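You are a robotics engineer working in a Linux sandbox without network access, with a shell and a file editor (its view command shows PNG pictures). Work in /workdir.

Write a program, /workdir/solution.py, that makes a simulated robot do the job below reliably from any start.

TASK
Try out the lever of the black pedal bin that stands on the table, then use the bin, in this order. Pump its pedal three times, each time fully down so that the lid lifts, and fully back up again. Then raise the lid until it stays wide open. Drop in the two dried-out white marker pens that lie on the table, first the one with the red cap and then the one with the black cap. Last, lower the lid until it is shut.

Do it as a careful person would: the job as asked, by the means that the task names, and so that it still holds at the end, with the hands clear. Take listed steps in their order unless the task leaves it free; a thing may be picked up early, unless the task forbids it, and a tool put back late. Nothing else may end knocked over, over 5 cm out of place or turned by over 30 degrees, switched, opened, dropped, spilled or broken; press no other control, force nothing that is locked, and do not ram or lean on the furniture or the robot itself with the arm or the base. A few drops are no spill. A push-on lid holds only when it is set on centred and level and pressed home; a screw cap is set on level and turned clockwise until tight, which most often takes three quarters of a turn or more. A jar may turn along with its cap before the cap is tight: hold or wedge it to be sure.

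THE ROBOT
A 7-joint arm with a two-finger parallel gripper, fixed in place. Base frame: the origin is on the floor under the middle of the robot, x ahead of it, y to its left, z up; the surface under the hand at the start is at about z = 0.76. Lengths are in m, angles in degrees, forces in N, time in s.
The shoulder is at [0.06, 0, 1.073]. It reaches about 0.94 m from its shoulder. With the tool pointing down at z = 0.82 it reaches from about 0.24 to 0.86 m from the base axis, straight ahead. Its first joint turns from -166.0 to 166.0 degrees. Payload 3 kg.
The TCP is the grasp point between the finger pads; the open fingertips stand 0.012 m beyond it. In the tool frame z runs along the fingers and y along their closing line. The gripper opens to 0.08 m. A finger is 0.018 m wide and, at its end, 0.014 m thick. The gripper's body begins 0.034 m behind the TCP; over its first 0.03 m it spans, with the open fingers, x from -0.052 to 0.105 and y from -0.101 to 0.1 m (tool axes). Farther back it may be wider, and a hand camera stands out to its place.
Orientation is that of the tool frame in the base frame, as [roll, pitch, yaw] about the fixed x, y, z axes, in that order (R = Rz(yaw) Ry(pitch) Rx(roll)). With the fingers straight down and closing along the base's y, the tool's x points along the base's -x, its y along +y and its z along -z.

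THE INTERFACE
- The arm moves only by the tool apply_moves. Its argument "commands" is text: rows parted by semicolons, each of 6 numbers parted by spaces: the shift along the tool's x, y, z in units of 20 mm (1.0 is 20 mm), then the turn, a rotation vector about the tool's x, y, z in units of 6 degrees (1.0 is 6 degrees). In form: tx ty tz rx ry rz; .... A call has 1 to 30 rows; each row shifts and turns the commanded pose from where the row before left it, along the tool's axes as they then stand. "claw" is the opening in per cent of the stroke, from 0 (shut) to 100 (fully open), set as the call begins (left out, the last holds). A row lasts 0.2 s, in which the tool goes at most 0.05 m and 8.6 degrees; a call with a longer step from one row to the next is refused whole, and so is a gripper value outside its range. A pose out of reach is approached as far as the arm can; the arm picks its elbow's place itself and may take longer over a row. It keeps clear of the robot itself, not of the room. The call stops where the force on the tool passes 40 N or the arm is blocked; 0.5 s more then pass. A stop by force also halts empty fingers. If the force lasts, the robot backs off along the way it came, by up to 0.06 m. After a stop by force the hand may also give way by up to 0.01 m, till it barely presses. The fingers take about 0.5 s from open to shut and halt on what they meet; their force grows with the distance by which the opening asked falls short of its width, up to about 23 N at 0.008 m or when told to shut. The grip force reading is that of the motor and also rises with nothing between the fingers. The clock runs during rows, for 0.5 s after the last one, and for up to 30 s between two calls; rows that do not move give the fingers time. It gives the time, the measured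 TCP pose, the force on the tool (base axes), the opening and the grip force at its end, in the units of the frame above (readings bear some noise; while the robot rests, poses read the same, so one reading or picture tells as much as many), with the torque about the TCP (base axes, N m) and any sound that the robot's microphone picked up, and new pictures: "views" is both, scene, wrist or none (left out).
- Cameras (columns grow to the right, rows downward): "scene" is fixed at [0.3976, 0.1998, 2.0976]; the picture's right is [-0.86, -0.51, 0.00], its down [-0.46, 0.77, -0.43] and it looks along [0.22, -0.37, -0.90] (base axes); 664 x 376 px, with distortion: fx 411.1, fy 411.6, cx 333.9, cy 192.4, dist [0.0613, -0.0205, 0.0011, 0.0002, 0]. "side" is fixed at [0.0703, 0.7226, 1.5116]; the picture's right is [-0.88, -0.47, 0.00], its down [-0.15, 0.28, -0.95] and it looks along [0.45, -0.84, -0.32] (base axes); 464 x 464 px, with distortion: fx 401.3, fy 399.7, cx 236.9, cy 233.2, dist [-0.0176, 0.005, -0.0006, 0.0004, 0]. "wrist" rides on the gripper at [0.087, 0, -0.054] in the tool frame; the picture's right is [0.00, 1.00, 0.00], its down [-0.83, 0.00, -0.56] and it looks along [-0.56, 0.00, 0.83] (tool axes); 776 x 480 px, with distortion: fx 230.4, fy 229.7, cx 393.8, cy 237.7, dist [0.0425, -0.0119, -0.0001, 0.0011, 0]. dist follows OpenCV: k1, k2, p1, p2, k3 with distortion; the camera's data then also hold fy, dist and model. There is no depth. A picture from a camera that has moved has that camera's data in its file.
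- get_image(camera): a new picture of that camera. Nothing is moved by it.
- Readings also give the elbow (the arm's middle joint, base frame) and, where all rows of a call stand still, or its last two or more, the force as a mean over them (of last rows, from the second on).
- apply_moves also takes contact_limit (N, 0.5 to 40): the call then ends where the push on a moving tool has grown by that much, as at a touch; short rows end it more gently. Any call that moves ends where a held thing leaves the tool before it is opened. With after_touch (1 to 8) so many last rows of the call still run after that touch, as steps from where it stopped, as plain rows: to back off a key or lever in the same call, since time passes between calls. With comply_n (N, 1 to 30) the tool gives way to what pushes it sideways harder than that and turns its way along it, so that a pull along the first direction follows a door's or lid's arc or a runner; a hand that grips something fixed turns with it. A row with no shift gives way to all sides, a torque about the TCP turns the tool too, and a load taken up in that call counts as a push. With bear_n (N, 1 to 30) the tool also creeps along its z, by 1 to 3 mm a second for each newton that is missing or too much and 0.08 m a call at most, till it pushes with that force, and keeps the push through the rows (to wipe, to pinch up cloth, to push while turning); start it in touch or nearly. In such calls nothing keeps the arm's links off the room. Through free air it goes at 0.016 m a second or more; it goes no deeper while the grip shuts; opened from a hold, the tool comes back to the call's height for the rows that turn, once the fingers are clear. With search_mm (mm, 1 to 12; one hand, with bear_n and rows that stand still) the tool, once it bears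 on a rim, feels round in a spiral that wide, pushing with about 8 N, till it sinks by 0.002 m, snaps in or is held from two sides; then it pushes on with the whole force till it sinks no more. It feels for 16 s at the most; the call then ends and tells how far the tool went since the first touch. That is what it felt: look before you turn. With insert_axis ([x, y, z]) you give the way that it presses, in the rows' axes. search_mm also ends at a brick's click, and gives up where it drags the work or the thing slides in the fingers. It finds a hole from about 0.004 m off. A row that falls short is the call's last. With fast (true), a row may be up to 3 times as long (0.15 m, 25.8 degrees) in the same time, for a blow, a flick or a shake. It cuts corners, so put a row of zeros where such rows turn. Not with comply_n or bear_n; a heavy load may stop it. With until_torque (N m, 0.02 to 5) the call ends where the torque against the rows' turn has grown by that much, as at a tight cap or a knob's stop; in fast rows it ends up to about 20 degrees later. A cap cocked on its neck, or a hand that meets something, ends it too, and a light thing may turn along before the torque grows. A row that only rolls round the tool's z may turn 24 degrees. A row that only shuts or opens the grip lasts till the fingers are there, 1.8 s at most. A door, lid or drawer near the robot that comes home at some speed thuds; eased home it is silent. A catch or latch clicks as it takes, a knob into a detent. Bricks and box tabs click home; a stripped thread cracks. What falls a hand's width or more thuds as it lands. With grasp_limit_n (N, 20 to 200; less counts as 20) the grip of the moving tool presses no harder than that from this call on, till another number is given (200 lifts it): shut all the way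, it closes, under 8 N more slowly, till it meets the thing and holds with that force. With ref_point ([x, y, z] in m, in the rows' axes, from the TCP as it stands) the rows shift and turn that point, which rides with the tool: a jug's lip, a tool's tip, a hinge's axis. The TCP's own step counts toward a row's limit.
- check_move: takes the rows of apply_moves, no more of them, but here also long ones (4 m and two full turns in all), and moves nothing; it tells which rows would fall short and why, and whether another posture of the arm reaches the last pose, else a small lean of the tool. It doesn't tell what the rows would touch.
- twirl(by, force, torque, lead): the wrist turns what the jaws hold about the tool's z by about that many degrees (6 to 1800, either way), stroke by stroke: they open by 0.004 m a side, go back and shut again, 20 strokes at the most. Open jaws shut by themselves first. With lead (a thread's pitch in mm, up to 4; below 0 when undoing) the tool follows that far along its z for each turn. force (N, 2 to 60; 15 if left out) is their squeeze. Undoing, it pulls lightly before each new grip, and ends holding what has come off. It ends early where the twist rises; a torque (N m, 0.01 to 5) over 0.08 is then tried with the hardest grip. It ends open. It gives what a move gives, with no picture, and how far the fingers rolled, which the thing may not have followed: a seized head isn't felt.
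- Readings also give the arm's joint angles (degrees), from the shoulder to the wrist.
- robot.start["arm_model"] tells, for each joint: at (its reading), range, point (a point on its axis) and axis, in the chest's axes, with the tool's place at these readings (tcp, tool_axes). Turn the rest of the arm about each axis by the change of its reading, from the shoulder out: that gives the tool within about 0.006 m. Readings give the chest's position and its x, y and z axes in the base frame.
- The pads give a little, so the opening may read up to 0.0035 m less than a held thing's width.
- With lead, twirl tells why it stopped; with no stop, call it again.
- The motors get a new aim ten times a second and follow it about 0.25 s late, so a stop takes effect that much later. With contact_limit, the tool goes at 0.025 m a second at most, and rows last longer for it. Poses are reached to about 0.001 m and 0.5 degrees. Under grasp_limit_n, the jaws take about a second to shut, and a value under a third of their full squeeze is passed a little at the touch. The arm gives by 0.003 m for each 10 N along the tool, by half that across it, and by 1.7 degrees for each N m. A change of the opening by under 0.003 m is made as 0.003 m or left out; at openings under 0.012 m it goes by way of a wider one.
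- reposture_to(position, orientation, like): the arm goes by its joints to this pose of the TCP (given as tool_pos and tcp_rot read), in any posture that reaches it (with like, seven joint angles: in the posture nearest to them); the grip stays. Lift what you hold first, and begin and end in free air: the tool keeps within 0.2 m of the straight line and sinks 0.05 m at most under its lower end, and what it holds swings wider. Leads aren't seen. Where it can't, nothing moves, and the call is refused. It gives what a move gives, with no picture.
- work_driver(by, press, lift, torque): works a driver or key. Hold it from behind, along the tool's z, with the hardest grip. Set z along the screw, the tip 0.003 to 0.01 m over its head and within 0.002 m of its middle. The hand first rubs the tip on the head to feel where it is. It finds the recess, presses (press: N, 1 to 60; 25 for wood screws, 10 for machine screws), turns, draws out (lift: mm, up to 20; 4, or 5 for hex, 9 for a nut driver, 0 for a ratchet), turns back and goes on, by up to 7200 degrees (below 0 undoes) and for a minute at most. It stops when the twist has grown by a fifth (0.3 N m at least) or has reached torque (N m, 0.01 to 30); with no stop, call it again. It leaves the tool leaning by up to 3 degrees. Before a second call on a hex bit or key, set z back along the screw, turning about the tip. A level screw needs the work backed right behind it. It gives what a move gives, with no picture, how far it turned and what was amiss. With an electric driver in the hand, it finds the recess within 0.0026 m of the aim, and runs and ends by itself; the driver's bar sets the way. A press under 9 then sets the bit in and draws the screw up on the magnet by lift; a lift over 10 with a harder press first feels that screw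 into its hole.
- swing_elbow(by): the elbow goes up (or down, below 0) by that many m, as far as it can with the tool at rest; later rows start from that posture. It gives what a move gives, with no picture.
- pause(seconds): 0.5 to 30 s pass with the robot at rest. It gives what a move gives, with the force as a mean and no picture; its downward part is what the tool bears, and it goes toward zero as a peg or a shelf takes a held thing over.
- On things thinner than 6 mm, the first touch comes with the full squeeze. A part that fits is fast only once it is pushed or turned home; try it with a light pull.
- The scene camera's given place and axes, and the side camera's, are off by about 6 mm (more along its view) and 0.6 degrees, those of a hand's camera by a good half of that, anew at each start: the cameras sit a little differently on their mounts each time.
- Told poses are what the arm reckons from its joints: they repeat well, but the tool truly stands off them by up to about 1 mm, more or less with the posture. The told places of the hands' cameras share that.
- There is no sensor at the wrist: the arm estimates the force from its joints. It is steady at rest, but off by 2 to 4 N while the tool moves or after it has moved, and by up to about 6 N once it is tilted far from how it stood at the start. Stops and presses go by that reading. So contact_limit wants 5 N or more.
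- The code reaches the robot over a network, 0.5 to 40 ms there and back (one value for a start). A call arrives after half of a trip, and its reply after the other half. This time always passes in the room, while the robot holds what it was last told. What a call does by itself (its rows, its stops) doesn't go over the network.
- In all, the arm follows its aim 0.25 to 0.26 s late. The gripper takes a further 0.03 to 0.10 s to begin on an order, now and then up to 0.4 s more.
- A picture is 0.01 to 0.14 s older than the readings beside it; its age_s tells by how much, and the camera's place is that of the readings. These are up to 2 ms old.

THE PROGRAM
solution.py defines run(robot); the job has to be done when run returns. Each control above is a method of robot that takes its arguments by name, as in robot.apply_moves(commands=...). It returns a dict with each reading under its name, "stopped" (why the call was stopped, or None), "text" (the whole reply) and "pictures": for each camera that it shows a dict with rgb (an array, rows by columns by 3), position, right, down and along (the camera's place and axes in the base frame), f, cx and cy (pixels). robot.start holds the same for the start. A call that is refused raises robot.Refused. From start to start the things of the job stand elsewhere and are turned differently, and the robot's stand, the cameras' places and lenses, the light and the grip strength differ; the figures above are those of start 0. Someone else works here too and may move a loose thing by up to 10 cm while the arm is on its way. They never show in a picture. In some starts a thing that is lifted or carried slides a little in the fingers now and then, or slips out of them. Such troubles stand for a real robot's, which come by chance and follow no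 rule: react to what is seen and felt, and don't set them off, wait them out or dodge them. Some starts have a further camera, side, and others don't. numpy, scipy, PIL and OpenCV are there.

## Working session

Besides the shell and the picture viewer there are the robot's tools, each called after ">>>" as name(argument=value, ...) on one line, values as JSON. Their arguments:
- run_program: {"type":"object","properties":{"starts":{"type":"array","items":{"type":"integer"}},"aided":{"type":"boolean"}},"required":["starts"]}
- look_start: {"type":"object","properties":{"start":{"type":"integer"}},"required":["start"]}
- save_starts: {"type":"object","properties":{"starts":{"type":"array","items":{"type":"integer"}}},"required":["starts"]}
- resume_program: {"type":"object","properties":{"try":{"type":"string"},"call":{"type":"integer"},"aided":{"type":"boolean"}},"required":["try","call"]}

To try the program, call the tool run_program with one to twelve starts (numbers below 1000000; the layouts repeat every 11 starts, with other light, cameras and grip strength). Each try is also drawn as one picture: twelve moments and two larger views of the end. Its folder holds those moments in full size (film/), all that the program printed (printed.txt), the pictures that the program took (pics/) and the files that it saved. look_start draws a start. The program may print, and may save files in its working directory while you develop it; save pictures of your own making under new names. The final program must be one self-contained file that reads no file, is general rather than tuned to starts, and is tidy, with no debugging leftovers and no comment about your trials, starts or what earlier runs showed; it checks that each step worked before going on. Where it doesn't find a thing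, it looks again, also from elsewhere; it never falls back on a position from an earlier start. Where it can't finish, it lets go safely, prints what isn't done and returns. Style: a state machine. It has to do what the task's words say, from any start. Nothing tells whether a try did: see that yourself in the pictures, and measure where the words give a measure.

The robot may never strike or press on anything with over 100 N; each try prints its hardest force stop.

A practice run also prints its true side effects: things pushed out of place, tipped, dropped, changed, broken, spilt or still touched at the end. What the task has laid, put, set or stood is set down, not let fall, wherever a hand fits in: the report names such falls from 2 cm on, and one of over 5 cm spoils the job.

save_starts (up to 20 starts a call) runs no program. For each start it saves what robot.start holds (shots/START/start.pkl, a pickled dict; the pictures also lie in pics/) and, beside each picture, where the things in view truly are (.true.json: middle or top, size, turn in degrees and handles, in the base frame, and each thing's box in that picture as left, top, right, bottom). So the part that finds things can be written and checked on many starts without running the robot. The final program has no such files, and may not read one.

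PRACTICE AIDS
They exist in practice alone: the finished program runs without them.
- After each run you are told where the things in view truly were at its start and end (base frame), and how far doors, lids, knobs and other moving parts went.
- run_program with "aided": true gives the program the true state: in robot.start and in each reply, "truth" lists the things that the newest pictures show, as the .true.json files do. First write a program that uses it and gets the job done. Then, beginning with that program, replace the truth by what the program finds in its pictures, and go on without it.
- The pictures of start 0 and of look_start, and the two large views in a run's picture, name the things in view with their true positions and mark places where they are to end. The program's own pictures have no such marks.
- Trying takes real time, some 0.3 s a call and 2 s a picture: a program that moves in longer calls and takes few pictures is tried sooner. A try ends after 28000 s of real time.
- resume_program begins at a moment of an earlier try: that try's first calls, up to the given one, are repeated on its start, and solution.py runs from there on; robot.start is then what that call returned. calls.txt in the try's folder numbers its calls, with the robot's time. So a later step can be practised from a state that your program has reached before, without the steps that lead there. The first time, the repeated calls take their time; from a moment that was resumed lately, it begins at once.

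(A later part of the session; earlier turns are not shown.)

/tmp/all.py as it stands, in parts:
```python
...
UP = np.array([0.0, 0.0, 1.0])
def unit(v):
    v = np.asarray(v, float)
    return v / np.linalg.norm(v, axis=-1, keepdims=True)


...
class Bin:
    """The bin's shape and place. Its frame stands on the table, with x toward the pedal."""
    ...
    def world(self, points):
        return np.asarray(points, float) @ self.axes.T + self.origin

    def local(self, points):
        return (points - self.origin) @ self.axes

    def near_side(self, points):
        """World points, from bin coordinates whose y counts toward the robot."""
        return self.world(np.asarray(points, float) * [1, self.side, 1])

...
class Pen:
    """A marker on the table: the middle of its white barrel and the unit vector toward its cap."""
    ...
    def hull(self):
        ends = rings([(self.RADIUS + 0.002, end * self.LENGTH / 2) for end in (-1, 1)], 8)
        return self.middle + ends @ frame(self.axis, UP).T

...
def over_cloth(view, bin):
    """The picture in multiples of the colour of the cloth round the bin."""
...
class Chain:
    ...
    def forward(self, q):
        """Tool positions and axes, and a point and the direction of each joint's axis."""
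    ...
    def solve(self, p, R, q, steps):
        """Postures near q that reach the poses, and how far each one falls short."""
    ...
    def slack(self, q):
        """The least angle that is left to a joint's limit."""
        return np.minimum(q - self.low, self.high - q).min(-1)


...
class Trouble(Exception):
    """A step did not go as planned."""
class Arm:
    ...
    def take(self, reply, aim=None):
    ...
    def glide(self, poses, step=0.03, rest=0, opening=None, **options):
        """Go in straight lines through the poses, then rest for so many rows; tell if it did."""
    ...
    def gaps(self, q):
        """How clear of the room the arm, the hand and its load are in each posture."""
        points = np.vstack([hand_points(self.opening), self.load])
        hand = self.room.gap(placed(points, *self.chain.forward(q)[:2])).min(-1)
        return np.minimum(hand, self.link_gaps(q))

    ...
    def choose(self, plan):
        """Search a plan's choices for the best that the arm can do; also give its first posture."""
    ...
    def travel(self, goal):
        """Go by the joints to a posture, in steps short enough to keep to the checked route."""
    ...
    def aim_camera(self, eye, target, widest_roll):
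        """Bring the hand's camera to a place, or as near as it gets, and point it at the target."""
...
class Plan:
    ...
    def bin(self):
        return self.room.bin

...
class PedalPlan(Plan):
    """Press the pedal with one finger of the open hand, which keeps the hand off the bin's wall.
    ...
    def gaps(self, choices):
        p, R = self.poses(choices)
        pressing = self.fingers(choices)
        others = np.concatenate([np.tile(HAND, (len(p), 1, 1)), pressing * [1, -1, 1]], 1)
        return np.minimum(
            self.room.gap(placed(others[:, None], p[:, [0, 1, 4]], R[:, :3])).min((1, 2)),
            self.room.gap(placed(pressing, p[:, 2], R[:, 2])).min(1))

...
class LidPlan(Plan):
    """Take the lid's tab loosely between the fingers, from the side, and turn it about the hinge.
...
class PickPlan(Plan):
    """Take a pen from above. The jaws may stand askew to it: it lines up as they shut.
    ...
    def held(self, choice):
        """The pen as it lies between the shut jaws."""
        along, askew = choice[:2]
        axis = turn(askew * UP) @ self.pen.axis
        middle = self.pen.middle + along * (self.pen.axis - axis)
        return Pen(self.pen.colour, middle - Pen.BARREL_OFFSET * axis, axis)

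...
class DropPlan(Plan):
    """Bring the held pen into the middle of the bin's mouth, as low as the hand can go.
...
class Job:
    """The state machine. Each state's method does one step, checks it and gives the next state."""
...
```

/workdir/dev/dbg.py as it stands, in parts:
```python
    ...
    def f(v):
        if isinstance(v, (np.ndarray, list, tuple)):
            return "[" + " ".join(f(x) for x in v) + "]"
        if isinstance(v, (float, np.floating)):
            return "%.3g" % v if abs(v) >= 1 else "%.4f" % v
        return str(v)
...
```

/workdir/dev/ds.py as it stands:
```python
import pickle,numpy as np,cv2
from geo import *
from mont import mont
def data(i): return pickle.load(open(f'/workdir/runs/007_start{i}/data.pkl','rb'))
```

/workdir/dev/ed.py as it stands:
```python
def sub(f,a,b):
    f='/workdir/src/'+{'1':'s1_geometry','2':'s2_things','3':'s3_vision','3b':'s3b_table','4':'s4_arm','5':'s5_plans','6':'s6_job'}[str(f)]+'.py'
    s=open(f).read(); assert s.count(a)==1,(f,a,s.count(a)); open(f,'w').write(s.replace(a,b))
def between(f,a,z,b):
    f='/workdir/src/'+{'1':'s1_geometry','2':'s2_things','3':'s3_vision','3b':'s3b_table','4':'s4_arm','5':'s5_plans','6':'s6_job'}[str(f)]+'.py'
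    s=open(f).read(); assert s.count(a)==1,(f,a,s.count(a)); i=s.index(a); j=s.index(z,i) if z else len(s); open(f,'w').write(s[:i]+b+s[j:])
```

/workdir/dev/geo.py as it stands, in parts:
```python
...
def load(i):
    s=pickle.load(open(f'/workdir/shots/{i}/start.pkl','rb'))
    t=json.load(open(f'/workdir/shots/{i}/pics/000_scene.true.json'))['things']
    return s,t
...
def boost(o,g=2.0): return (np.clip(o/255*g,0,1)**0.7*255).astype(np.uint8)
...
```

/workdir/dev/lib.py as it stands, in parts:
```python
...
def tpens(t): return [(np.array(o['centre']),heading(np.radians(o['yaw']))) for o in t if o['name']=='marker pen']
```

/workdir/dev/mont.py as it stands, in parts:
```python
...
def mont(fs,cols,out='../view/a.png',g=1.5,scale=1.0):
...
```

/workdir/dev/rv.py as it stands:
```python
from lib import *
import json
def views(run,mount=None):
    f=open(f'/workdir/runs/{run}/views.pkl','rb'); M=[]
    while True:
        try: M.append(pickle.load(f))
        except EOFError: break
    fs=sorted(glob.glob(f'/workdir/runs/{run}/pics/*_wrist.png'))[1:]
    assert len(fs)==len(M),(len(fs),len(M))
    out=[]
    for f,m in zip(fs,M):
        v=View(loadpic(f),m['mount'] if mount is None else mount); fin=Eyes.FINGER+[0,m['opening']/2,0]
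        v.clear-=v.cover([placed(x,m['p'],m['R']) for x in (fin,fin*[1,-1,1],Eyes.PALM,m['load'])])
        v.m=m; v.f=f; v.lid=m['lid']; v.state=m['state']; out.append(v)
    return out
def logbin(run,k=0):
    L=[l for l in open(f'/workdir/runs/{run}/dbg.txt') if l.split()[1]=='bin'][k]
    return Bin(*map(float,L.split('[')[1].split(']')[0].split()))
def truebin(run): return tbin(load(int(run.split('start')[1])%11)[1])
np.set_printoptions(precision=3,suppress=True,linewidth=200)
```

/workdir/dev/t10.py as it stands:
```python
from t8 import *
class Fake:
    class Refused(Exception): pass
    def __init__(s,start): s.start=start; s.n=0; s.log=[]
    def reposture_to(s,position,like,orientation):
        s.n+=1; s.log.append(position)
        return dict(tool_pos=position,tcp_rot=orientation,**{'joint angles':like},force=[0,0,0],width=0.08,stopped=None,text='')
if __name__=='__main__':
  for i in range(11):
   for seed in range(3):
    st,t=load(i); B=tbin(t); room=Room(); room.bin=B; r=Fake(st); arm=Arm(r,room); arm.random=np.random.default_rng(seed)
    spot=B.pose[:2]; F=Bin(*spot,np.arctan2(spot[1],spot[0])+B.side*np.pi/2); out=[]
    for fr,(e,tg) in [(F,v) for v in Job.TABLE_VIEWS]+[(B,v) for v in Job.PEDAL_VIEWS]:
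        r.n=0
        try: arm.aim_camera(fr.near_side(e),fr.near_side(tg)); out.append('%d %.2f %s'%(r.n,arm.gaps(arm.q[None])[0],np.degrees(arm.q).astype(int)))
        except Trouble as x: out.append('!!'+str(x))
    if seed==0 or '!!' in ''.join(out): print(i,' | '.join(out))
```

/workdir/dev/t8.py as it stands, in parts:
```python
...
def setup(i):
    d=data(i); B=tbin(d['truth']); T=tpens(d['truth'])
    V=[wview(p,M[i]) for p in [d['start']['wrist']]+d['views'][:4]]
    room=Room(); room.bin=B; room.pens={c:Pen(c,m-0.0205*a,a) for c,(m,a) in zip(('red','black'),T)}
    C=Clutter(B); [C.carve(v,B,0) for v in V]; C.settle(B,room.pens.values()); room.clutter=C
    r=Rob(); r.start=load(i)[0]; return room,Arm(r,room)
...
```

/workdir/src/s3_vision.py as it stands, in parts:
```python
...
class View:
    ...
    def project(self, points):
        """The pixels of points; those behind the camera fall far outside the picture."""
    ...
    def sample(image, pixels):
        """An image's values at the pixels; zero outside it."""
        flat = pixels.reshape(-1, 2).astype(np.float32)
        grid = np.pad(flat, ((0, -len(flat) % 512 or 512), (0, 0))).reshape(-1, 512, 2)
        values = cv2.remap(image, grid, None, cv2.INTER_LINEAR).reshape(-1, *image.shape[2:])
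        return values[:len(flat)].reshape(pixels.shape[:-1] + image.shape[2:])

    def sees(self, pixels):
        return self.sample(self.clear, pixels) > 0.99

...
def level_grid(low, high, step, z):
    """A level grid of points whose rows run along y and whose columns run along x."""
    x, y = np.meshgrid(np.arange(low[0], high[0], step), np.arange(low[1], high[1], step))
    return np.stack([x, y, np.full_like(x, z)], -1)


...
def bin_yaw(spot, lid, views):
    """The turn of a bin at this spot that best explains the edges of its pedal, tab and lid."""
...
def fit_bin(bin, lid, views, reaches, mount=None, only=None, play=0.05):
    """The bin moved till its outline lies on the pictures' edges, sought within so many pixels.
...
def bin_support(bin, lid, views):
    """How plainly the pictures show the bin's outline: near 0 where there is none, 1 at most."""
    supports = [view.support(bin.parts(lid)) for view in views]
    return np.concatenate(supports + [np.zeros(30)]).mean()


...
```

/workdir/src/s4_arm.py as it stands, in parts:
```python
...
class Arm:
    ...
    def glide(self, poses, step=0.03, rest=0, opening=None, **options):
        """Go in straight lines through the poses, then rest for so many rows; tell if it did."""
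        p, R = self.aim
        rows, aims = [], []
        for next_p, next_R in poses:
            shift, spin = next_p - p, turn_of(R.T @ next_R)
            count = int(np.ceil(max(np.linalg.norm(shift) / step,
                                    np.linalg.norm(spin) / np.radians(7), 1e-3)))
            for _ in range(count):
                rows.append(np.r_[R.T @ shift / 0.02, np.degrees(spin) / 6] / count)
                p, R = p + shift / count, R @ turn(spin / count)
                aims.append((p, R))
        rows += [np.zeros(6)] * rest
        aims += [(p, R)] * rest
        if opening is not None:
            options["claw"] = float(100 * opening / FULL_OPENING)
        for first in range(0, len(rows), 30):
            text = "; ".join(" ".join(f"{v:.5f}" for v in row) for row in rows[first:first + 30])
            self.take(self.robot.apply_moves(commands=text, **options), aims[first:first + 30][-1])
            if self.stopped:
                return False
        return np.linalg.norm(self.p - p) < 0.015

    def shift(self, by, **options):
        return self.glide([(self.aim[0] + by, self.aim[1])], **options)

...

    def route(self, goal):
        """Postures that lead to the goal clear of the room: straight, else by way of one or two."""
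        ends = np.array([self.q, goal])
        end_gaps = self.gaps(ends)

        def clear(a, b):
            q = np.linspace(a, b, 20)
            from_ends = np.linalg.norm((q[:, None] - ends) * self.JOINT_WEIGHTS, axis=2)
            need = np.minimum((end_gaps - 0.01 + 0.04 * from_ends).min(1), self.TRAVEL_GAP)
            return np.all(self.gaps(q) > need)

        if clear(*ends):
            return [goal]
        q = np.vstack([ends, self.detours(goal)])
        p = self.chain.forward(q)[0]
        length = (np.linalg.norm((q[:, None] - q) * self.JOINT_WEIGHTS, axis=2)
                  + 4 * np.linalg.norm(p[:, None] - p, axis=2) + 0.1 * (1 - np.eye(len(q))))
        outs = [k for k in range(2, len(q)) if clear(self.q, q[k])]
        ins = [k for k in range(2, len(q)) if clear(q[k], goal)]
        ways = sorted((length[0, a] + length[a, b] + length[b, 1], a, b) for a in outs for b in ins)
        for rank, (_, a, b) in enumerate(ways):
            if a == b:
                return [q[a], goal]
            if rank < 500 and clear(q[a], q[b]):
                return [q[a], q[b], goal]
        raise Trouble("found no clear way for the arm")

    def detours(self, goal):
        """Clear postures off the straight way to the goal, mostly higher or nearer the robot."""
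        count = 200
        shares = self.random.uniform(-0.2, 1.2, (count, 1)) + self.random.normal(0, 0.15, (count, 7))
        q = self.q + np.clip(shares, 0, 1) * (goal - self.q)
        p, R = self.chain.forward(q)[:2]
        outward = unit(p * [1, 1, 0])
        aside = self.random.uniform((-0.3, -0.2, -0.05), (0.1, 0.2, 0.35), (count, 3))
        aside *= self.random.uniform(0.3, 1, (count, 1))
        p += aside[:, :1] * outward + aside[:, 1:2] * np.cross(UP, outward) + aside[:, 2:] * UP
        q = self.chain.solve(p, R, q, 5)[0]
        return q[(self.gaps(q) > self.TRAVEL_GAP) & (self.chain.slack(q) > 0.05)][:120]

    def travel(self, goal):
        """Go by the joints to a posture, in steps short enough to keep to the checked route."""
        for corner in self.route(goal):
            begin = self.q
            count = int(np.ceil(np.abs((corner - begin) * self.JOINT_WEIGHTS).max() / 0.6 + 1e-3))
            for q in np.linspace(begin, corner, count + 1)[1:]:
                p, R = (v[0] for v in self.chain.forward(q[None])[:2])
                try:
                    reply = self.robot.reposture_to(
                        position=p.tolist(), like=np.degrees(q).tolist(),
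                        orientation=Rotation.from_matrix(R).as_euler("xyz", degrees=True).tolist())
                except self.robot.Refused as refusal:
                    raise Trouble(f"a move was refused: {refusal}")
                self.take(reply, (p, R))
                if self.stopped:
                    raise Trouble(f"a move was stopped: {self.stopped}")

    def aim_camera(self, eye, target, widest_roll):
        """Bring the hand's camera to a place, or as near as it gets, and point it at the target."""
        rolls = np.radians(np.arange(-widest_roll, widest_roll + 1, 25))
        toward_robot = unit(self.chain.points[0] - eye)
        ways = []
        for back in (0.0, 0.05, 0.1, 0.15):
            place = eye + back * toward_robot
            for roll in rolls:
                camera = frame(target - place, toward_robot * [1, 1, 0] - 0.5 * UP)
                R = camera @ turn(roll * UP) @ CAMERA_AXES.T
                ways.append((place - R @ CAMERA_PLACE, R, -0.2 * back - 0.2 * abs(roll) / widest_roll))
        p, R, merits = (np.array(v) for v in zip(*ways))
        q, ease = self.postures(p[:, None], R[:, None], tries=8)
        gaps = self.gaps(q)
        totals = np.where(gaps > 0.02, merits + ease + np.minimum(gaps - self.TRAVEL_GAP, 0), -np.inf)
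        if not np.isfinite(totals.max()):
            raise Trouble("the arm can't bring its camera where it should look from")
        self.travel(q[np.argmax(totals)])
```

```bash
cd /workdir; cat runs/010_start5/dbg.txt; cat runs/010_start5/printed.txt; echo; cat runs/010_start6/dbg.txt | cut -c1-200; cat dev/lib.py
```

```text
0 SURVEY
22 bin [0.7432 -0.0508 1.57] [0.5845 0.3747 0.4217 0.7060 0.4143]
22 pen black 0.6579 [0.4050 -0.1765 0.7690] [-0.9448 -0.3276 -0.0000]
22 pen red 0.6128 [0.6728 -0.2586 0.7690] [-0.5618 -0.8273 -0.0000]
22 PUMP
22 pedal [0.4505 0.0594 0.2181 0.1670 0.0302 0.6451] [0.0165] [44.7 13.4 -24 111 -22.1 64.7 109]
36 confirm [0.3722 0.0514 0.0387] 0.5861
45 press [-0.5315 0.6289 29.6] 0.0054 [-4.1 -2.8 12] True
46 press [-0.5315 0.6289 29.9] 0.0071 [-5.7 -3.6 15.7] True
57 stroke True 1.19 0.0000 False False
60 press [-0.3315 -0.0711 29.1] 0.0059 [-4.9 -1.7 12] True
61 press [-0.4315 -0.0711 29.3] 0.0077 [-6 -1.8 14.8] True
72 stroke True 1.19 0.0000 False False
75 press [-0.5315 -0.6711 29.4] 0.0056 [-8.3 -0.1000 12.5] True
76 press [-0.6315 -0.6711 29.6] 0.0074 [-9.1 -0.3000 14.5] True
87 stroke True 1.19 0.0000 False False
89 RAISE
89 lid 54.2 [71.9 5.74 -42.3 129 -105 69.9 47]
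96 confirm [-1.59 0.9635 -14] 0.7112
96 lid seen 0.0000
106 swung None [-1.6 -0.9000 -3.5] False
110 lid now 1.64
110 FETCH
119 pen red 0.6372 [0.6734 -0.2590 0.7690] [-0.5686 -0.8226 -0.0000]
119 pen black 0.4276 [0.4069 -0.1770 0.7690] [-0.9479 -0.3185 -0.0000]
119 pick [-0.0149 0.0521 -0.1876 0.0044 -0.6939] [0.0188] [-81.4 57.9 71.6 95.2 -48.4 65.6 -58.6]
130 pen red 0.4979 [0.6734 -0.2586 0.7690] [-0.5687 -0.8226 -0.0000]
130 again [0.0275 0.3966 0.0000] 1.0000
134 grip 0.0159 43.9 [-2.3 -0.4000 0.9000]
135 STOP stopped in row 4: the held thing left the tool; the commanded pose is now the measured one p [ 0.6811 -0.2463  0.8442] f [-1.2  0.1 -1.4]
135 SURVEY
135 SURVEY
135 SURVEY
135 SURVEY
135 SURVEY
135 SURVEY
169 bin [0.7427 -0.0503 1.57] [0.3990 0.5111 0.6198 0.6306 0.5563]
169 pen red 0.6319 [0.6713 -0.2587 0.7690] [-0.5419 -0.8405 -0.0000]
169 pen black 0.6284 [0.4041 -0.1772 0.7690] [-0.9443 -0.3291 -0.0000]
169 pen black 0.3425 [1.13 0.4589 0.7690] [0.9990 0.0448 0.0000]
169 FETCH
176 SURVEY
206 bin [0.7432 -0.0505 1.56] [0.4104 0.5534 0.6206 0.6419 0.5616]
206 pen red 0.6433 [0.6721 -0.2588 0.7690] [-0.5457 -0.8380 -0.0000]
206 pen black 0.6395 [0.4051 -0.1770 0.7690] [-0.9437 -0.3307 -0.0000]
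206 pen black 0.3255 [1.09 0.4544 0.7690] [-0.9969 -0.0786 -0.0000]
206 FETCH
213 SURVEY
239 bin [0.7435 -0.0501 1.57] [0.4145 0.4910 0.6388 0.6394 0.5653]
239 pen black 0.6301 [0.4049 -0.1772 0.7690] [-0.9447 -0.3280 -0.0000]
239 pen red 0.6203 [0.6727 -0.2588 0.7690] [-0.5428 -0.8398 -0.0000]
239 pen black 0.3351 [1.09 0.4570 0.7690] [-0.9981 -0.0611 -0.0000]
239 FETCH
246 SURVEY
276 bin [0.7443 -0.0501 1.56] [0.3907 0.7010 0.6230 0.6412 0.5627]
276 pen red 0.6482 [0.6731 -0.2600 0.7690] [-0.5419 -0.8405 -0.0000]
276 pen black 0.6284 [0.4046 -0.1761 0.7690] [-0.9450 -0.3272 -0.0000]
276 pen black 0.3406 [1.14 0.4554 0.7690] [0.9988 0.0496 0.0000]
276 FETCH
283 SURVEY
310 bin [0.7438 -0.0503 1.57] [0.4309 0.5058 0.6362 0.6402 0.5609]
310 pen red 0.6446 [0.6725 -0.2594 0.7690] [-0.5435 -0.8394 -0.0000]
310 pen black 0.6200 [0.4054 -0.1773 0.7690] [-0.9440 -0.3299 -0.0000]
310 FETCH
317 GIVE_UP
Trying to pick up a pen: the red pen is not in the hand.
Trying to find the bin and the pens: found no clear way for the arm.
Trying to find the bin and the pens: found no clear way for the arm.
Trying to find the bin and the pens: found no clear way for the arm.
Trying to find the bin and the pens: found no clear way for the arm.
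Trying to find the bin and the pens: found no clear way for the arm.
Trying to pick up a pen: found no clear way for the arm.
Trying to pick up a pen: found no clear way for the arm.
Trying to pick up a pen: found no clear way for the arm.
Trying to pick up a pen: found no clear way for the arm.
Trying to pick up a pen: found no clear way for the arm.
Not done.

0 SURVEY
20 bin [0.5240 -0.5945 0.7887] [0.5767 0.5403 0.3785 0.7055 0.4809]
20 pen red 0.6657 [0.3356 -0.5598 0.7690] [-0.6319 -0.7751 -0.0000]
20 pen black 0.4979 [0.3734 -0.3640 0.7690] [0.7003 -0.7138 -0.0000]
20 PUMP
20 pedal [0.4507 0.0702 0.2387 0.1670 0.0305 0.9912] [0.0160] [-20.4 20 -9.21 101 -25.3 65 104]
33 confirm [-0.2395 -0.6350 6.66] 0.6011
42 press [-0.1511 0.7515 30.3] 0.0047 [-3.4 0.2000 11.3] True
43 press [-0.1511 0.7515 30.5] 0.0065 [-4.4 1.4 14.9] True
54 stroke True 1.19 0.0000 False False
57 press [0.0489 0.7515 30.4] 0.0046 [-4.5 1.3 14.6] True
58 press [-0.0511 0.7515 30.6] 0.0064 [-5.2 2.2 17.5] True
69 stroke True 1.19 0.0000 False False
72 press [-0.4511 0.4515 30.4] 0.0046 [-4.3 0.9000 11.2] True
73 press [-0.8511 0.7515 30.6] 0.0064 [-6.2 4.5 15.5] True
84 stroke True 1.19 0.0000 True False
86 RAISE
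86 lid 52.9 [-71.8 16.4 53 122 -119 77.2 42]
94 confirm [0.0323 -0.8697 -6.85] 0.6989
94 lid seen 0.0000
105 swung None [-0.9000 0.2000 1.8] False
108 lid now 1.64
108 FETCH
115 pen red 0.6259 [0.3344 -0.5604 0.7690] [-0.6305 -0.7762 -0.0000]
115 pen black 0.5877 [0.3733 -0.3641 0.7690] [0.7052 -0.7090 -0.0000]
115 pick [0.0136 -0.2525 0.4727 -0.0012 0.9426] [0.0203] [-117 32.5 47.5 106 2.67 59.7 70]
122 pen red 0.5849 [0.3343 -0.5604 0.7690] [-0.6312 -0.7756 -0.0000]
122 again [-0.1167 -0.0637 0.0000] 1.0000
127 grip 0.0000 32.7 [-1.6 -1.2 1.3]
129 SURVEY
162 bin [0.5227 -0.5933 0.8034] [0.6528 0.4921 0.4140 0.7201 0.5731]
162 pen red 0.6022 [0.3728 -0.4993 0.7690] [-0.6411 -0.7674 -0.0000]
162 pen black 0.5040 [0.3716 -0.3624 0.7690] [0.7016 -0.7126 -0.0000]
162 FETCH
176 pen red 0.6437 [0.3737 -0.4988 0.7690] [-0.6362 -0.7715 -0.0000]
176 pen black 0.6151 [0.3713 -0.3628 0.7690] [0.7036 -0.7106 -0.0000]
176 pick [0.0140 -0.5113 0.7377 -0.1666 0.3528] [0.0160] [-61.5 10.8 -8.91 128 62.4 50.9 46.8]
186 SURVEY
216 bin [0.5230 -0.5942 0.8000] [0.6429 0.5999 0.3677 0.7118 0.5826]
216 pen red 0.6044 [0.3732 -0.4998 0.7690] [-0.6455 -0.7638 -0.0000]
216 pen black 0.5162 [0.3733 -0.3644 0.7690] [0.7041 -0.7101 -0.0000]
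216 FETCH
231 pen red 0.6475 [0.3750 -0.4988 0.7690] [-0.6404 -0.7681 -0.0000]
231 pen black 0.6330 [0.3725 -0.3629 0.7690] [0.7027 -0.7115 -0.0000]
231 pick [0.0268 -0.4356 0.7370 -0.1440 0.3378] [0.0156] [-77.8 13.1 6 124 54.9 53.8 47.6]
239 pen red 0.5903 [0.3739 -0.5004 0.7690] [-0.6434 -0.7655 -0.0000]
239 again [-1.12 -1.64 0.0000] 1.0000
244 grip 0.0186 41.8 [-1.9 -2.4 5.1]
246 DROP
246 drop [-0.1395 0.2377 2.36 -0.0008 0.0191 -0.0200] [0.0281] [-49.8 9.13 -0.5725 85.8 -2.56 69.5 -4.78]
253 confirm [-0.1807 1.07 -8.01] 0.6984
266 FETCH
273 pen black 0.6195 [0.3722 -0.3639 0.7690] [0.7053 -0.7089 -0.0000]
273 pick [0.0160 -0.2994 0.2184 -0.0000 1] [0.0181] [-48.8 1.13 -0.7175 135 3.35 55.9 10.6]
278 pen black 0.6058 [0.3721 -0.3635 0.7690] [0.7027 -0.7115 -0.0000]
278 again [-0.1188 0.4100 0.0000] 1.0000
282 grip 0.0187 41.9 [-0.2000 -1.7 1.2]
285 DROP
285 drop [0.1310 0.1381 -2.18 -0.0219 0.0092 -0.0134] [0.0250] [-49.2 16.8 0.5692 73.5 -11 88.8 -104]
292 confirm [-1.24 1.53 20] 0.5967
304 LOWER
304 lid 53.4 [-25 8.47 -51 77.1 40.4 54.5 -38.3]
310 confirm [0.8389 -1.65 -12] 0.7109
310 lid seen 1.64
325 swung None [-3.2 2.1 1.9] False
328 lid now 0.0000
328 CHECK
340 end 0.0000
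import sys,glob,os
ORDER=[f for f in ['/workdir/src/%s.py'%n for n in ('s1_geometry','s2_things','s3_vision','s3b_table','s4_arm','s5_plans','s6_job')] if os.path.exists(f)]
_src=''.join(open(f).read() for f in ORDER)
exec(compile(_src,'/tmp/all.py','exec'))
open('/tmp/all.py','w').write(_src)
from ds import *
def tbin(t):
    b=[o for o in t if o['name']=='pedal bin'][0]
    return Bin(b['centre'][0],b['centre'][1],np.radians(b['yaw']-90))
FINGER=np.vstack([box_points((-0.012,0.012),(-0.002,0.017),(-0.008,0.014),1),box_points((-0.014,0.014),(0.0,0.031),(-0.036,-0.03),1)])
def wview(pic,mount,opening=0.08):
    v=View(pic,mount)
    R=v.told_axes@np.array([[0,1,0],[-0.83,0,-0.56],[-0.56,0,0.83]])/1.0012; p=v.told_place-R@CAMERA_PLACE
    v.clear-=v.cover([placed((FINGER+[0,opening/2,0])*[1,s,1],p,R) for s in (1,-1)]+[placed(box_points((-0.021,0.021),(-0.11,0.11),(-0.075,-0.034),0.01),p,R)])
    return v
def draw(v,parts=None,g=2.0,s=1):
    im=boost(v.rgb[...,::-1],g).copy(); im[v.clear<0.5]//=2
    if s!=1: im=cv2.resize(im,None,fx=s,fy=s,interpolation=cv2.INTER_CUBIC)
    if parts:
        P,T,N=v.outline(parts)
        for x,y in (v.project(P)+0.5)*s-0.5: cv2.circle(im,(int(round(x)),int(round(y))),1 if s>1 else 0,(0,255,0),-1)
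    return im

def tpens(t): return [(np.array(o['centre']),heading(np.radians(o['yaw']))) for o in t if o['name']=='marker pen']
```

View /workdir/runs/010_start5/film.png

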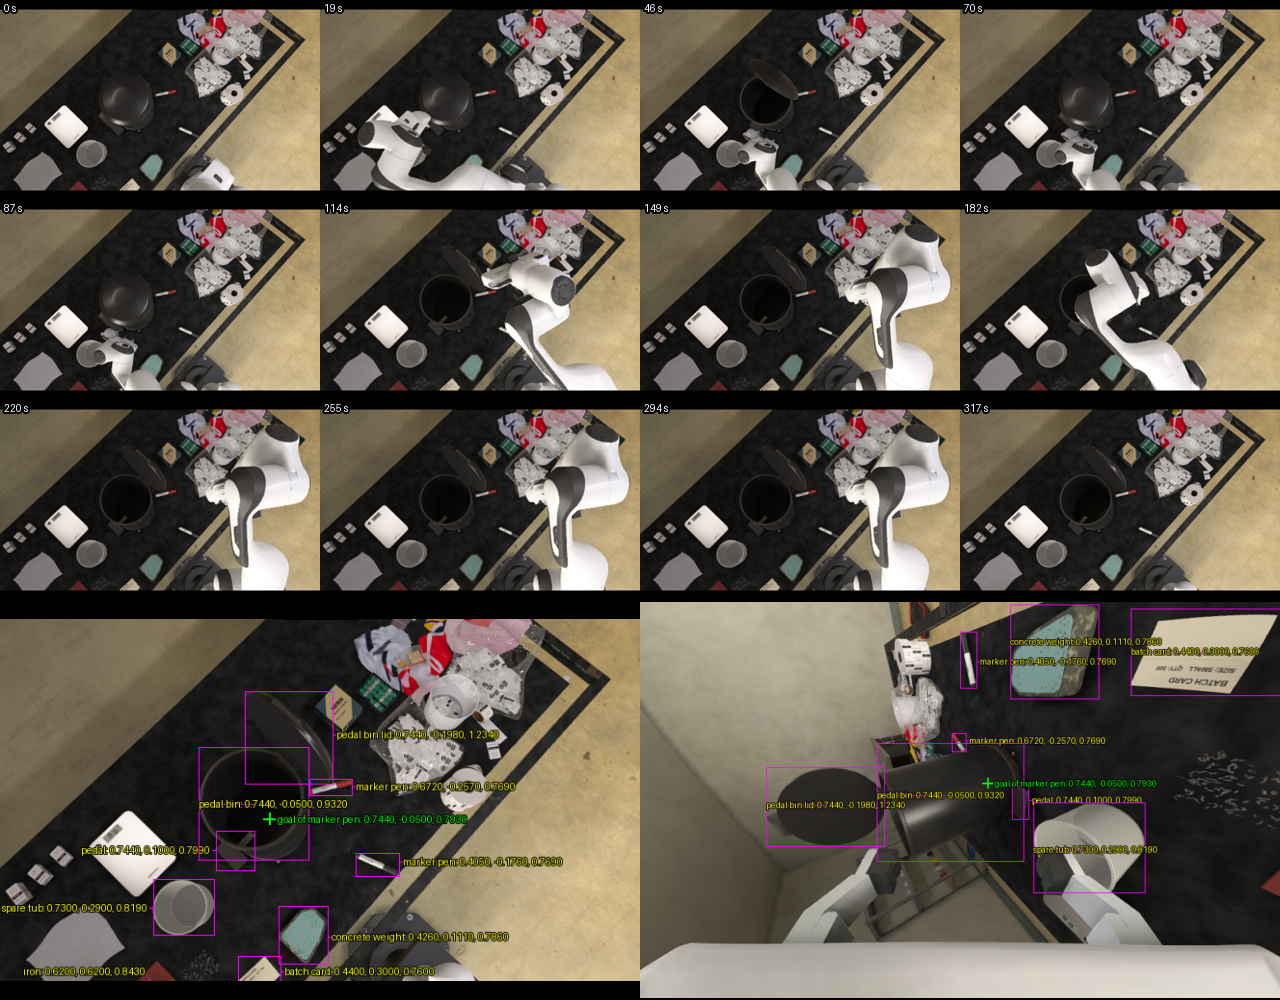

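```bash
cd /workdir/dev; cat > e1.py <<'EOF'
from ed import *
between(4,'    def route(self, goal):','    def travel(self, goal):','''    def route(self, goal):
        """Postures that lead to the goal clear of the room.

        Where the straight way is not clear, a tree of ways grows from each end till they meet.
        """
        ends = np.array([self.q, goal])
        end_gaps = self.gaps(ends)

        def apart(a, b):
            return np.linalg.norm((a - b) * self.JOINT_WEIGHTS, axis=-1)

        def roomy(q):
            near_ends = (end_gaps - 0.01 + 0.04 * apart(q[:, None], ends)).min(1)
            return self.gaps(q) > np.minimum(near_ends, self.TRAVEL_GAP)

        def clear(a, b):
            return roomy(np.linspace(a, b, 5 + int(12 * apart(a, b)))).all()

        def shortened(way):
            if len(way) == 1:
                return []
            skip = next(k for k in range(len(way) - 1, 0, -1) if k == 1 or clear(way[0], way[k]))
            return [way[skip]] + shortened(way[skip:])

        if clear(*ends):
            return [goal]
        trees = [[self.q]], [[goal]]
        for wildness in (0.4, 0.7, 1.0, 1.0, 1.0, 1.0):
            detours = self.detours(goal, wildness)
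            for q in detours[roomy(detours)]:
                joined = []
                for tree in trees:
                    nearest = sorted(tree, key=lambda way: apart(way[-1], q))[:3]
                    way = next((way for way in nearest if clear(way[-1], q)), None)
                    if way:
                        tree.append(way + [q])
                        joined.append(way)
                if len(joined) == 2:
                    return shortened(joined[0] + [q] + joined[1][::-1])
        raise Trouble("found no clear way for the arm")

    def detours(self, goal, wildness, count=120):
        """Postures off the straight way to the goal, mostly higher or nearer the robot."""
        shares = self.random.uniform(-0.4, 1.4, (count, 1))
        shares = np.clip(shares + self.random.normal(0, 0.2 * wildness, (count, 7)), 0, 1)
        q = self.q + shares * (goal - self.q)
        p, R = self.chain.forward(q)[:2]
        outward = unit(p * [1, 1, 0])
        aside = wildness * self.random.uniform((-0.3, -0.25, -0.05), (0.1, 0.25, 0.4), (count, 3))
        p += aside[:, :1] * outward + aside[:, 1:2] * np.cross(UP, outward) + aside[:, 2:] * UP
        q = self.chain.solve(p, R, q, 5)[0]
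        return q[self.chain.slack(q) > 0.05]

''')
between(4,'                try:\n                    reply = self.robot.reposture_to(','                if self.stopped:\n                    raise Trouble(f"a move was stopped','''                angles = Rotation.from_matrix(R).as_euler("xyz", degrees=True)
                self.take(self.robot.reposture_to(position=p.tolist(), orientation=angles.tolist(),
                                                  like=np.degrees(q).tolist()), (p, R))
''')
sub(4,'''    def shift(self, by, **options):''','''    def withdraw(self, poses, **options):
        """Go through the poses, and go on if a held thing slips out on the way."""
        for pose in poses:
            if not self.glide([pose], **options) and "left the tool" in (self.stopped or ""):
                self.glide([pose], **options)

    def shift(self, by, **options):''')
sub(4,'-0.2 * back - 0.2 * abs(roll) / widest_roll))','-0.2 * back - 0.004 * abs(roll / rolls[0])))')
sub(4,'''        totals = np.where(gaps > 0.02, merits + ease + np.minimum(gaps - self.TRAVEL_GAP, 0), -np.inf)
''','''        totals = merits + ease + 2 * np.minimum(gaps - self.TRAVEL_GAP, 0)
        totals[gaps < 0.02] = -np.inf
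''')
EOF
python3 e1.py
cat > t16.py <<'EOF'
# whole-job route test with a fake robot
from t8 import *
from t10 import Fake
import sys
def run(i,seed):
    room,arm=setup(i); arm.robot=Fake(arm.robot.start); arm.random=np.random.default_rng(seed); B=room.bin; out=[]
    _route=arm.route
    def route(goal):
        t0=time.time(); r=_route(goal); L=np.abs(np.diff(np.array([arm.q]+r),axis=0)*arm.JOINT_WEIGHTS).max(1).sum()
        out.append('%d/%.1f/%.1fs'%(len(r),L,time.time()-t0)); return r
    arm.route=route
    F=Bin(*B.pose[:2],np.arctan2(B.pose[1],B.pose[0])+B.side*np.pi/2)
    def tr(name,f):
        out.append(name)
        try: return f()
        except Trouble as e: out.append('!!'+str(e)[:20])
    def go(plan,last=None):
        c,q=arm.choose(plan); arm.travel(q)
        if last:
            for p,R in plan.way(c)[1:]: arm.q=arm.chain.solve(p[None],R[None],arm.q[None],20)[0][0]
        return c
    def survey():
        arm.aim_camera(*np.array(Job.OVERVIEWS[0]),50); cl,pens=room.clutter,room.pens; room.clutter,room.pens=None,{}
        try:
          for fr,(e,tg) in [(F,v) for v in Job.TABLE_VIEWS]+[(B,v) for v in Job.PEDAL_VIEWS]: arm.aim_camera(fr.near_side(e),fr.near_side(tg),50)
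        finally: room.clutter,room.pens=cl,pens
    tr('S',survey); tr('P',lambda:go(PedalPlan(room))); tr('U',lambda:go(LidPlan(room,Bin.WIDE_OPEN),True)); room.lid=Bin.WIDE_OPEN
    for col in ('red','black'):
        for again in (1,0):
            spot=room.pens[col].middle
            tr('L',lambda:arm.aim_camera(spot+0.3*UP+0.1*unit((spot-B.origin)*[1,1,0]),spot,50))
            pl=PickPlan(room,room.pens[col]); c=tr('K',lambda:go(pl))
            if again: tr('S',survey)
        if c is None: continue
        p,R=pl.way(c)[-1]; del room.pens[col]; arm.load=(pl.held(c).hull()-p)@R
        tr('D',lambda:go(DropPlan(room,arm.load))); arm.load=np.zeros((0,3))
    tr('W',lambda:go(LidPlan(room,0),True))
    print(i,' '.join(o for o in out if not o.startswith('1/')),flush=True)
for i in map(int,sys.argv[2:]): run(i,int(sys.argv[1]))
EOF
export OMP_NUM_THREADS=1; (time python3 t16.py 0 0 1 2 3 4 5) > /tmp/a.txt 2>&1 & python3 t16.py 0 6 7 8 9 10 > /tmp/b.txt 2>&1; wait; cat /tmp/a.txt /tmp/b.txt
```

```text
0 S 2/0.9/0.0s 2/1.0/0.0s P U 2/1.9/0.0s L 4/1.4/0.1s K 2/0.7/0.0s S 3/2.4/0.2s 2/1.1/0.0s 2/1.4/0.0s 3/0.7/0.1s L 4/1.9/0.8s K 2/0.7/0.0s D 4/1.6/0.1s L 2/1.2/0.0s K S 3/1.0/0.1s 2/1.5/0.1s 3/1.1/0.0s L 2/1.3/0.0s K D 2/0.9/0.0s W 3/1.4/0.1s
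1 S 2/1.2/0.0s P U 2/1.5/0.0s L 2/1.8/0.0s K 2/1.0/0.1s S 2/1.0/0.0s 2/1.5/0.0s 3/1.0/0.0s L 4/2.5/0.6s K 2/1.0/0.0s D 5/1.6/0.6s L 3/1.2/0.1s K S 2/1.6/0.0s 3/0.9/0.0s L 2/1.6/0.0s K D 3/1.4/0.0s W 2/1.1/0.0s
2 S 2/1.0/0.0s P U 2/1.0/0.0s L 2/0.9/0.0s K 2/0.7/0.0s S 2/1.7/0.0s 3/1.2/0.0s L 3/1.6/0.3s K 2/0.9/0.0s D 4/1.4/0.1s L 4/1.7/0.1s K S 3/1.5/0.0s L 2/1.7/0.0s K D 2/1.4/0.1s W 2/0.7/0.0s
3 S 2/1.7/0.0s 2/0.7/0.0s P U 2/1.2/0.0s L 3/1.8/0.0s K S 4/1.3/0.0s L 2/1.8/0.1s K D 3/1.3/0.1s L 3/1.0/0.0s K S 2/1.9/0.0s 3/1.1/0.0s L K D 2/1.3/0.0s W 2/0.7/0.0s
4 S 2/1.0/0.0s P U 2/1.1/0.0s L 2/1.1/0.0s K S 2/1.6/0.0s 3/0.7/0.0s L 3/1.8/0.4s K D 3/1.3/0.7s L 2/0.8/0.0s K S 3/1.2/0.0s L 2/1.6/0.0s K D 2/1.3/0.1s W 2/1.0/0.0s
5 S 2/0.9/0.0s 2/1.4/0.1s 2/1.4/0.0s P U 2/0.9/0.0s L 3/2.6/0.1s K 3/2.3/0.1s S 3/2.1/0.3s 2/1.3/0.0s 2/1.3/0.0s 3/1.2/0.2s L 4/3.3/1.4s K 3/1.3/0.1s D 5/2.5/0.9s L 3/1.3/0.2s K S 3/2.3/0.1s 3/2.0/0.5s 3/1.4/0.2s L 2/1.6/0.0s K D 3/1.4/0.2s W 3/1.2/0.0s

real	1m40.523s
user	1m38.444s
sys	0m1.329s
6 S 2/1.7/0.0s 2/0.8/0.0s P U 2/1.3/0.0s L 3/0.9/0.0s K S 2/2.5/0.4s 3/1.5/0.0s L 4/1.6/0.7s K D 3/1.1/0.4s L 2/0.8/0.0s K S 3/1.2/0.0s L K D 2/1.1/0.0s W 3/1.1/0.0s
7 S 2/1.2/0.0s P U 2/1.2/0.0s L 2/1.1/0.0s K 2/1.2/0.0s S 3/1.7/0.0s 3/1.3/0.0s L 3/2.2/1.0s K 2/0.7/0.0s D 4/1.3/0.3s L 3/1.1/0.0s K 2/0.7/0.0s S 2/1.8/0.1s 3/1.3/0.0s L 2/1.2/0.0s K 3/0.6/0.1s D 3/1.4/0.0s W 2/0.8/0.0s
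8 S 2/1.1/0.0s P U 2/1.5/0.0s L 3/3.2/0.1s K 4/1.7/0.2s S 3/2.6/1.4s 3/1.1/0.1s L 3/2.3/1.3s K 3/2.3/0.1s D 3/2.2/0.6s L 3/1.4/0.0s K S 2/1.7/0.0s 3/1.3/0.1s L 2/1.1/0.0s K D 4/1.6/0.0s W 2/1.4/0.0s
9 S 2/1.2/0.0s P U 2/1.5/0.0s L 2/1.5/0.0s K 2/1.2/0.0s S 3/1.0/0.0s 2/1.5/0.0s 3/1.0/0.0s L 4/1.8/0.5s K 2/0.8/0.0s D 4/2.0/0.5s L 3/1.9/0.1s K S 2/1.6/0.0s 3/0.9/0.0s L 2/1.5/0.0s K D 3/1.5/0.1s W 2/1.2/0.0s
10 S 2/1.0/0.0s P U 2/2.1/0.0s L 3/1.1/0.0s K S 2/1.7/0.0s 3/0.8/0.0s L 3/2.0/1.1s K 2/0.6/0.0s D 3/1.5/0.2s L 3/1.4/0.0s K S 3/1.1/0.1s L K D 3/1.2/0.1s W 2/1.1/0.0s
```

```bash
cd /workdir/dev; python3 - <<'EOF'
from ed import *
sub(4,'5 + int(12 * apart(a, b))','5 + int(20 * apart(a, b))')
EOF
cat > t15.py <<'EOF'
from rv import *
import sys
def inside(view,bin):
    step=0.002
    grid=level_grid((-0.18,-0.18),(0.18,0.18),step,0.035)
    rgb=cv2.GaussianBlur(view.sample(view.rgb,view.project(bin.world(grid))),(0,0),1.2)
    grey=rgb.mean(2)
    floor=cv2.morphologyEx(grey,cv2.MORPH_OPEN,cv2.getStructuringElement(cv2.MORPH_ELLIPSE,(23,23)))
    ratio=(grey+1)/(floor+2)
    x,y=grid[...,0],grid[...,1]
    ok=(np.hypot(x,y)<0.16)&~((x>0.058)&(abs(y)<0.016))
    return rgb,ratio,ok
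if __name__=='__main__':
  ims=[]
  for run in sorted(glob.glob('/workdir/runs/010_*')):
    run=run.split('/')[-1]; B=truebin(run)
    for v in views(run):
        if v.state=='DROP' and not len(v.m['load']):
            rgb,ratio,ok=inside(v,B); m=(ratio>2.0)&ok
            lab,n=ndimage.label(m); a=np.bincount(lab.ravel())[1:]*4e-6/0.00144
            print(run,B.local(v.place).round(2),np.sort(a)[::-1][:5].round(2))
            ims.append(np.vstack([boost(rgb[...,::-1],4),cv2.applyColorMap(np.uint8(np.clip(ratio*ok*60,0,255)),cv2.COLORMAP_JET)]))
  mont(ims,7,'/workdir/view/a.png',scale=1.1)
EOF
python3 t15.py
```

```text
010_start0 [0.02 0.02 0.55] [1.]
010_start0 [0.02 0.02 0.55] [1.12 1.02 0.02]
010_start10 [0.02 0.02 0.56] [1.09 0.03]
010_start10 [0.02 0.02 0.56] [1.99]
010_start3 [0.02 0.02 0.55] [0.92]
010_start3 [0.02 0.02 0.55] [1.2  0.37 0.36 0.02]
010_start6 [0.02 0.02 0.55] [1.05 0.18 0.06]
010_start6 [0.02 0.02 0.55] [1.   0.69 0.08 0.04]
010_start7 [0.02 0.02 0.55] [1.1 0.1]
010_start7 [0.02 0.02 0.55] [1.08 0.99 0.08]
010_start8 [0.02 0.02 0.55] [0.95]
010_start8 [0.02 0.02 0.55] [0.89 0.42]
010_start9 [0.02 0.02 0.55] [0.92]
010_start9 [0.02 0.02 0.55] [0.89 0.73]
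```

View /workdir/view/a.png

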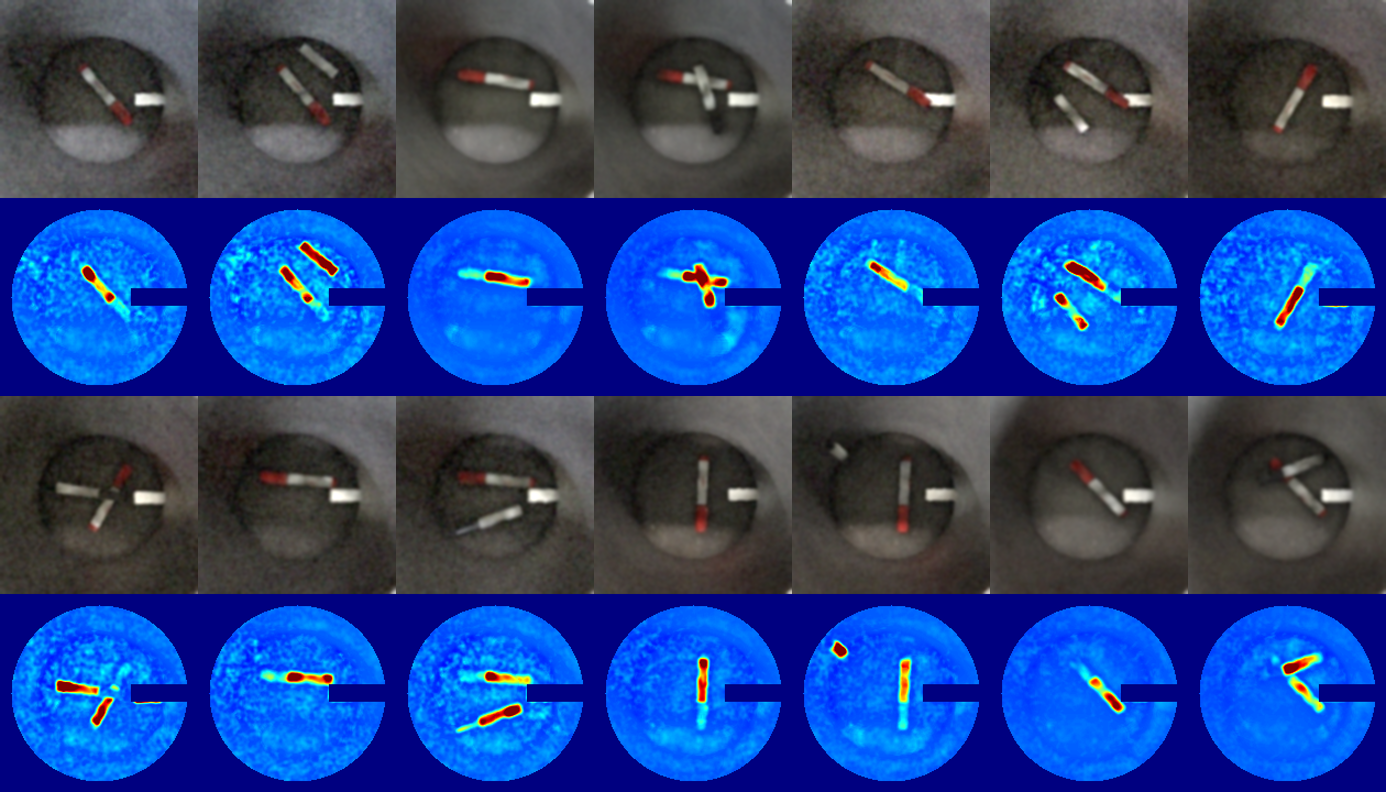

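```bash
cd /workdir/dev; cat > t17.py <<'EOF'
from rv import *
for run in sorted(glob.glob('/workdir/runs/010_*')+glob.glob('/workdir/runs/009_*')):
    run=run.split('/')[-1]; B=truebin(run)
    try: V=views(run)
    except Exception as e: print(run,'skip',e); continue
    k=0
    while k<len(V):
        if V[k].state=='SURVEY' and k+4<len(V) and all(v.state=='SURVEY' for v in V[k:k+5]):
            j=k
            while j<len(V) and V[j].state=='SURVEY': j+=1
            S=V[j-5:j-2]; k=j
            b=fit_bin(Bin(B.pose[0]+0.01,B.pose[1]-0.01,B.pose[2]),Bin.WIDE_OPEN,S,(10,8,5,3),only=['body','band'])
            r=[]
            for lid in (0,Bin.WIDE_OPEN):
                yaw=bin_yaw(b.pose[:2],lid,S); c=fit_bin(Bin(*b.pose[:2],yaw),lid,S,(5,3))
                r.append('%.2f/%.2f (%4.0f)'%(bin_support(Bin(*b.pose[:2],yaw),lid,S),bin_support(c,lid,S),(np.degrees(yaw-B.pose[2])+180)%360-180))
            print(run,'lid %.1f'%S[0].lid,((b.pose-B.pose)[:2]*1000).round(1),*r)
        else: k+=1
EOF
python3 t17.py
cat > t18.py <<'EOF'
from rv import *
def whites(view,bin,pen):
    pts=pen.barrel+np.linspace(-0.033,0.033,23)[:,None]*pen.axis
    px=view.project(pts); seen=view.sees(px)
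    return view.sample(over_cloth(view,bin).min(2),px)[seen]
for run in sorted(glob.glob('/workdir/runs/010_*')):
    run=run.split('/')[-1]; B=truebin(run); T=tpens(load(int(run.split('start')[1])%11)[1])
    for v in views(run):
        if v.state=='FETCH' and v.m['p'][2]<0.89:
            m,a=min(T,key=lambda t:np.linalg.norm(t[0]-v.m['p'])); w=whites(v,B,Pen('x',m-0.0205*a,a)); print(run,len(w),np.percentile(w,[0,25,50,100]).round(1) if len(w) else '')
EOF
python3 t18.py
```

```text
009_start0 skip [Errno 2] No such file or directory: '/workdir/runs/009_start0/views.pkl'
009_start1 skip [Errno 2] No such file or directory: '/workdir/runs/009_start1/views.pkl'
009_start2 skip [Errno 2] No such file or directory: '/workdir/runs/009_start2/views.pkl'
009_start4 skip [Errno 2] No such file or directory: '/workdir/runs/009_start4/views.pkl'
010_start0 lid 0.0 [10.5  1.7] 0.47/0.46 (   3) 0.42/0.42 (   3)
010_start10 lid 0.0 [13.7  0.3] 0.39/0.42 (   6) 0.31/0.31 (  24)
010_start3 lid 0.0 [10.  -1.2] 0.46/0.50 (   3) 0.32/0.34 (   3)
010_start3 lid 1.6 [-0.7 -0.2] 0.42/0.42 (   0) 0.61/0.60 (   0)
010_start3 lid 1.6 [-0.7 -0.3] 0.42/0.42 (   0) 0.63/0.63 (   0)
010_start3 lid 1.6 [-0.4 -0.3] 0.44/0.44 (   0) 0.58/0.59 (   0)
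010_start5 lid 0.0 [ 5.9 -0.5] 0.36/0.47 (   3) 0.35/0.36 (   3)
010_start5 lid 1.6 [ 0.9 -0.9] 0.49/0.48 (   0) 0.62/0.63 (   0)
010_start6 lid 0.0 [ 8.4 -4.8] 0.36/0.48 (   6) 0.34/0.34 (   6)
010_start6 lid 1.6 [-3.   1.2] 0.44/0.45 (  96) 0.60/0.61 (   0)
010_start6 lid 1.6 [-0.9  2.2] 0.41/0.42 (  96) 0.44/0.44 (  96)
010_start7 lid 0.0 [2.6 0.5] 0.45/0.47 (   3) 0.33/0.34 (   3)
010_start8 lid 0.0 [ 4.1 -1.2] 0.39/0.41 (   3) 0.26/0.27 ( 174)
010_start9 lid 0.0 [ 0.1 -3.4] 0.56/0.56 (   0) 0.38/0.38 (   0)
010_start0 23 [2.1 4.3 5.6 7.2]
010_start0 23 [3.5 5.5 6.5 7.1]
010_start10 23 [3.3 4.4 5.3 6.5]
010_start10 23 [3.6 6.1 6.7 6.9]
010_start3 23 [3.5 5.1 6.9 7.3]
010_start3 23 [1.9 3.4 4.2 6.7]
010_start3 23 [2.  3.5 4.  7.1]
010_start3 23 [1.9 3.3 3.7 6.8]
010_start3 23 [4.2 5.3 5.6 6.1]
010_start5 23 [2.9 5.  6.5 8.8]
010_start6 23 [3.3 5.  6.4 7.8]
010_start6 23 [0.3 0.4 0.4 0.8]
010_start6 23 [0.3 0.4 0.5 1.4]
010_start6 23 [3.5 6.9 6.9 7.1]
010_start7 23 [5.2 6.5 7.8 8.9]
010_start7 23 [4.  4.8 5.  5.6]
010_start8 23 [2.9 4.9 6.2 6.9]
010_start8 23 [ 7.   9.2  9.4 10.3]
010_start9 23 [4.  6.1 8.3 8.7]
010_start9 23 [4.3 7.8 8.2 9.6]
```

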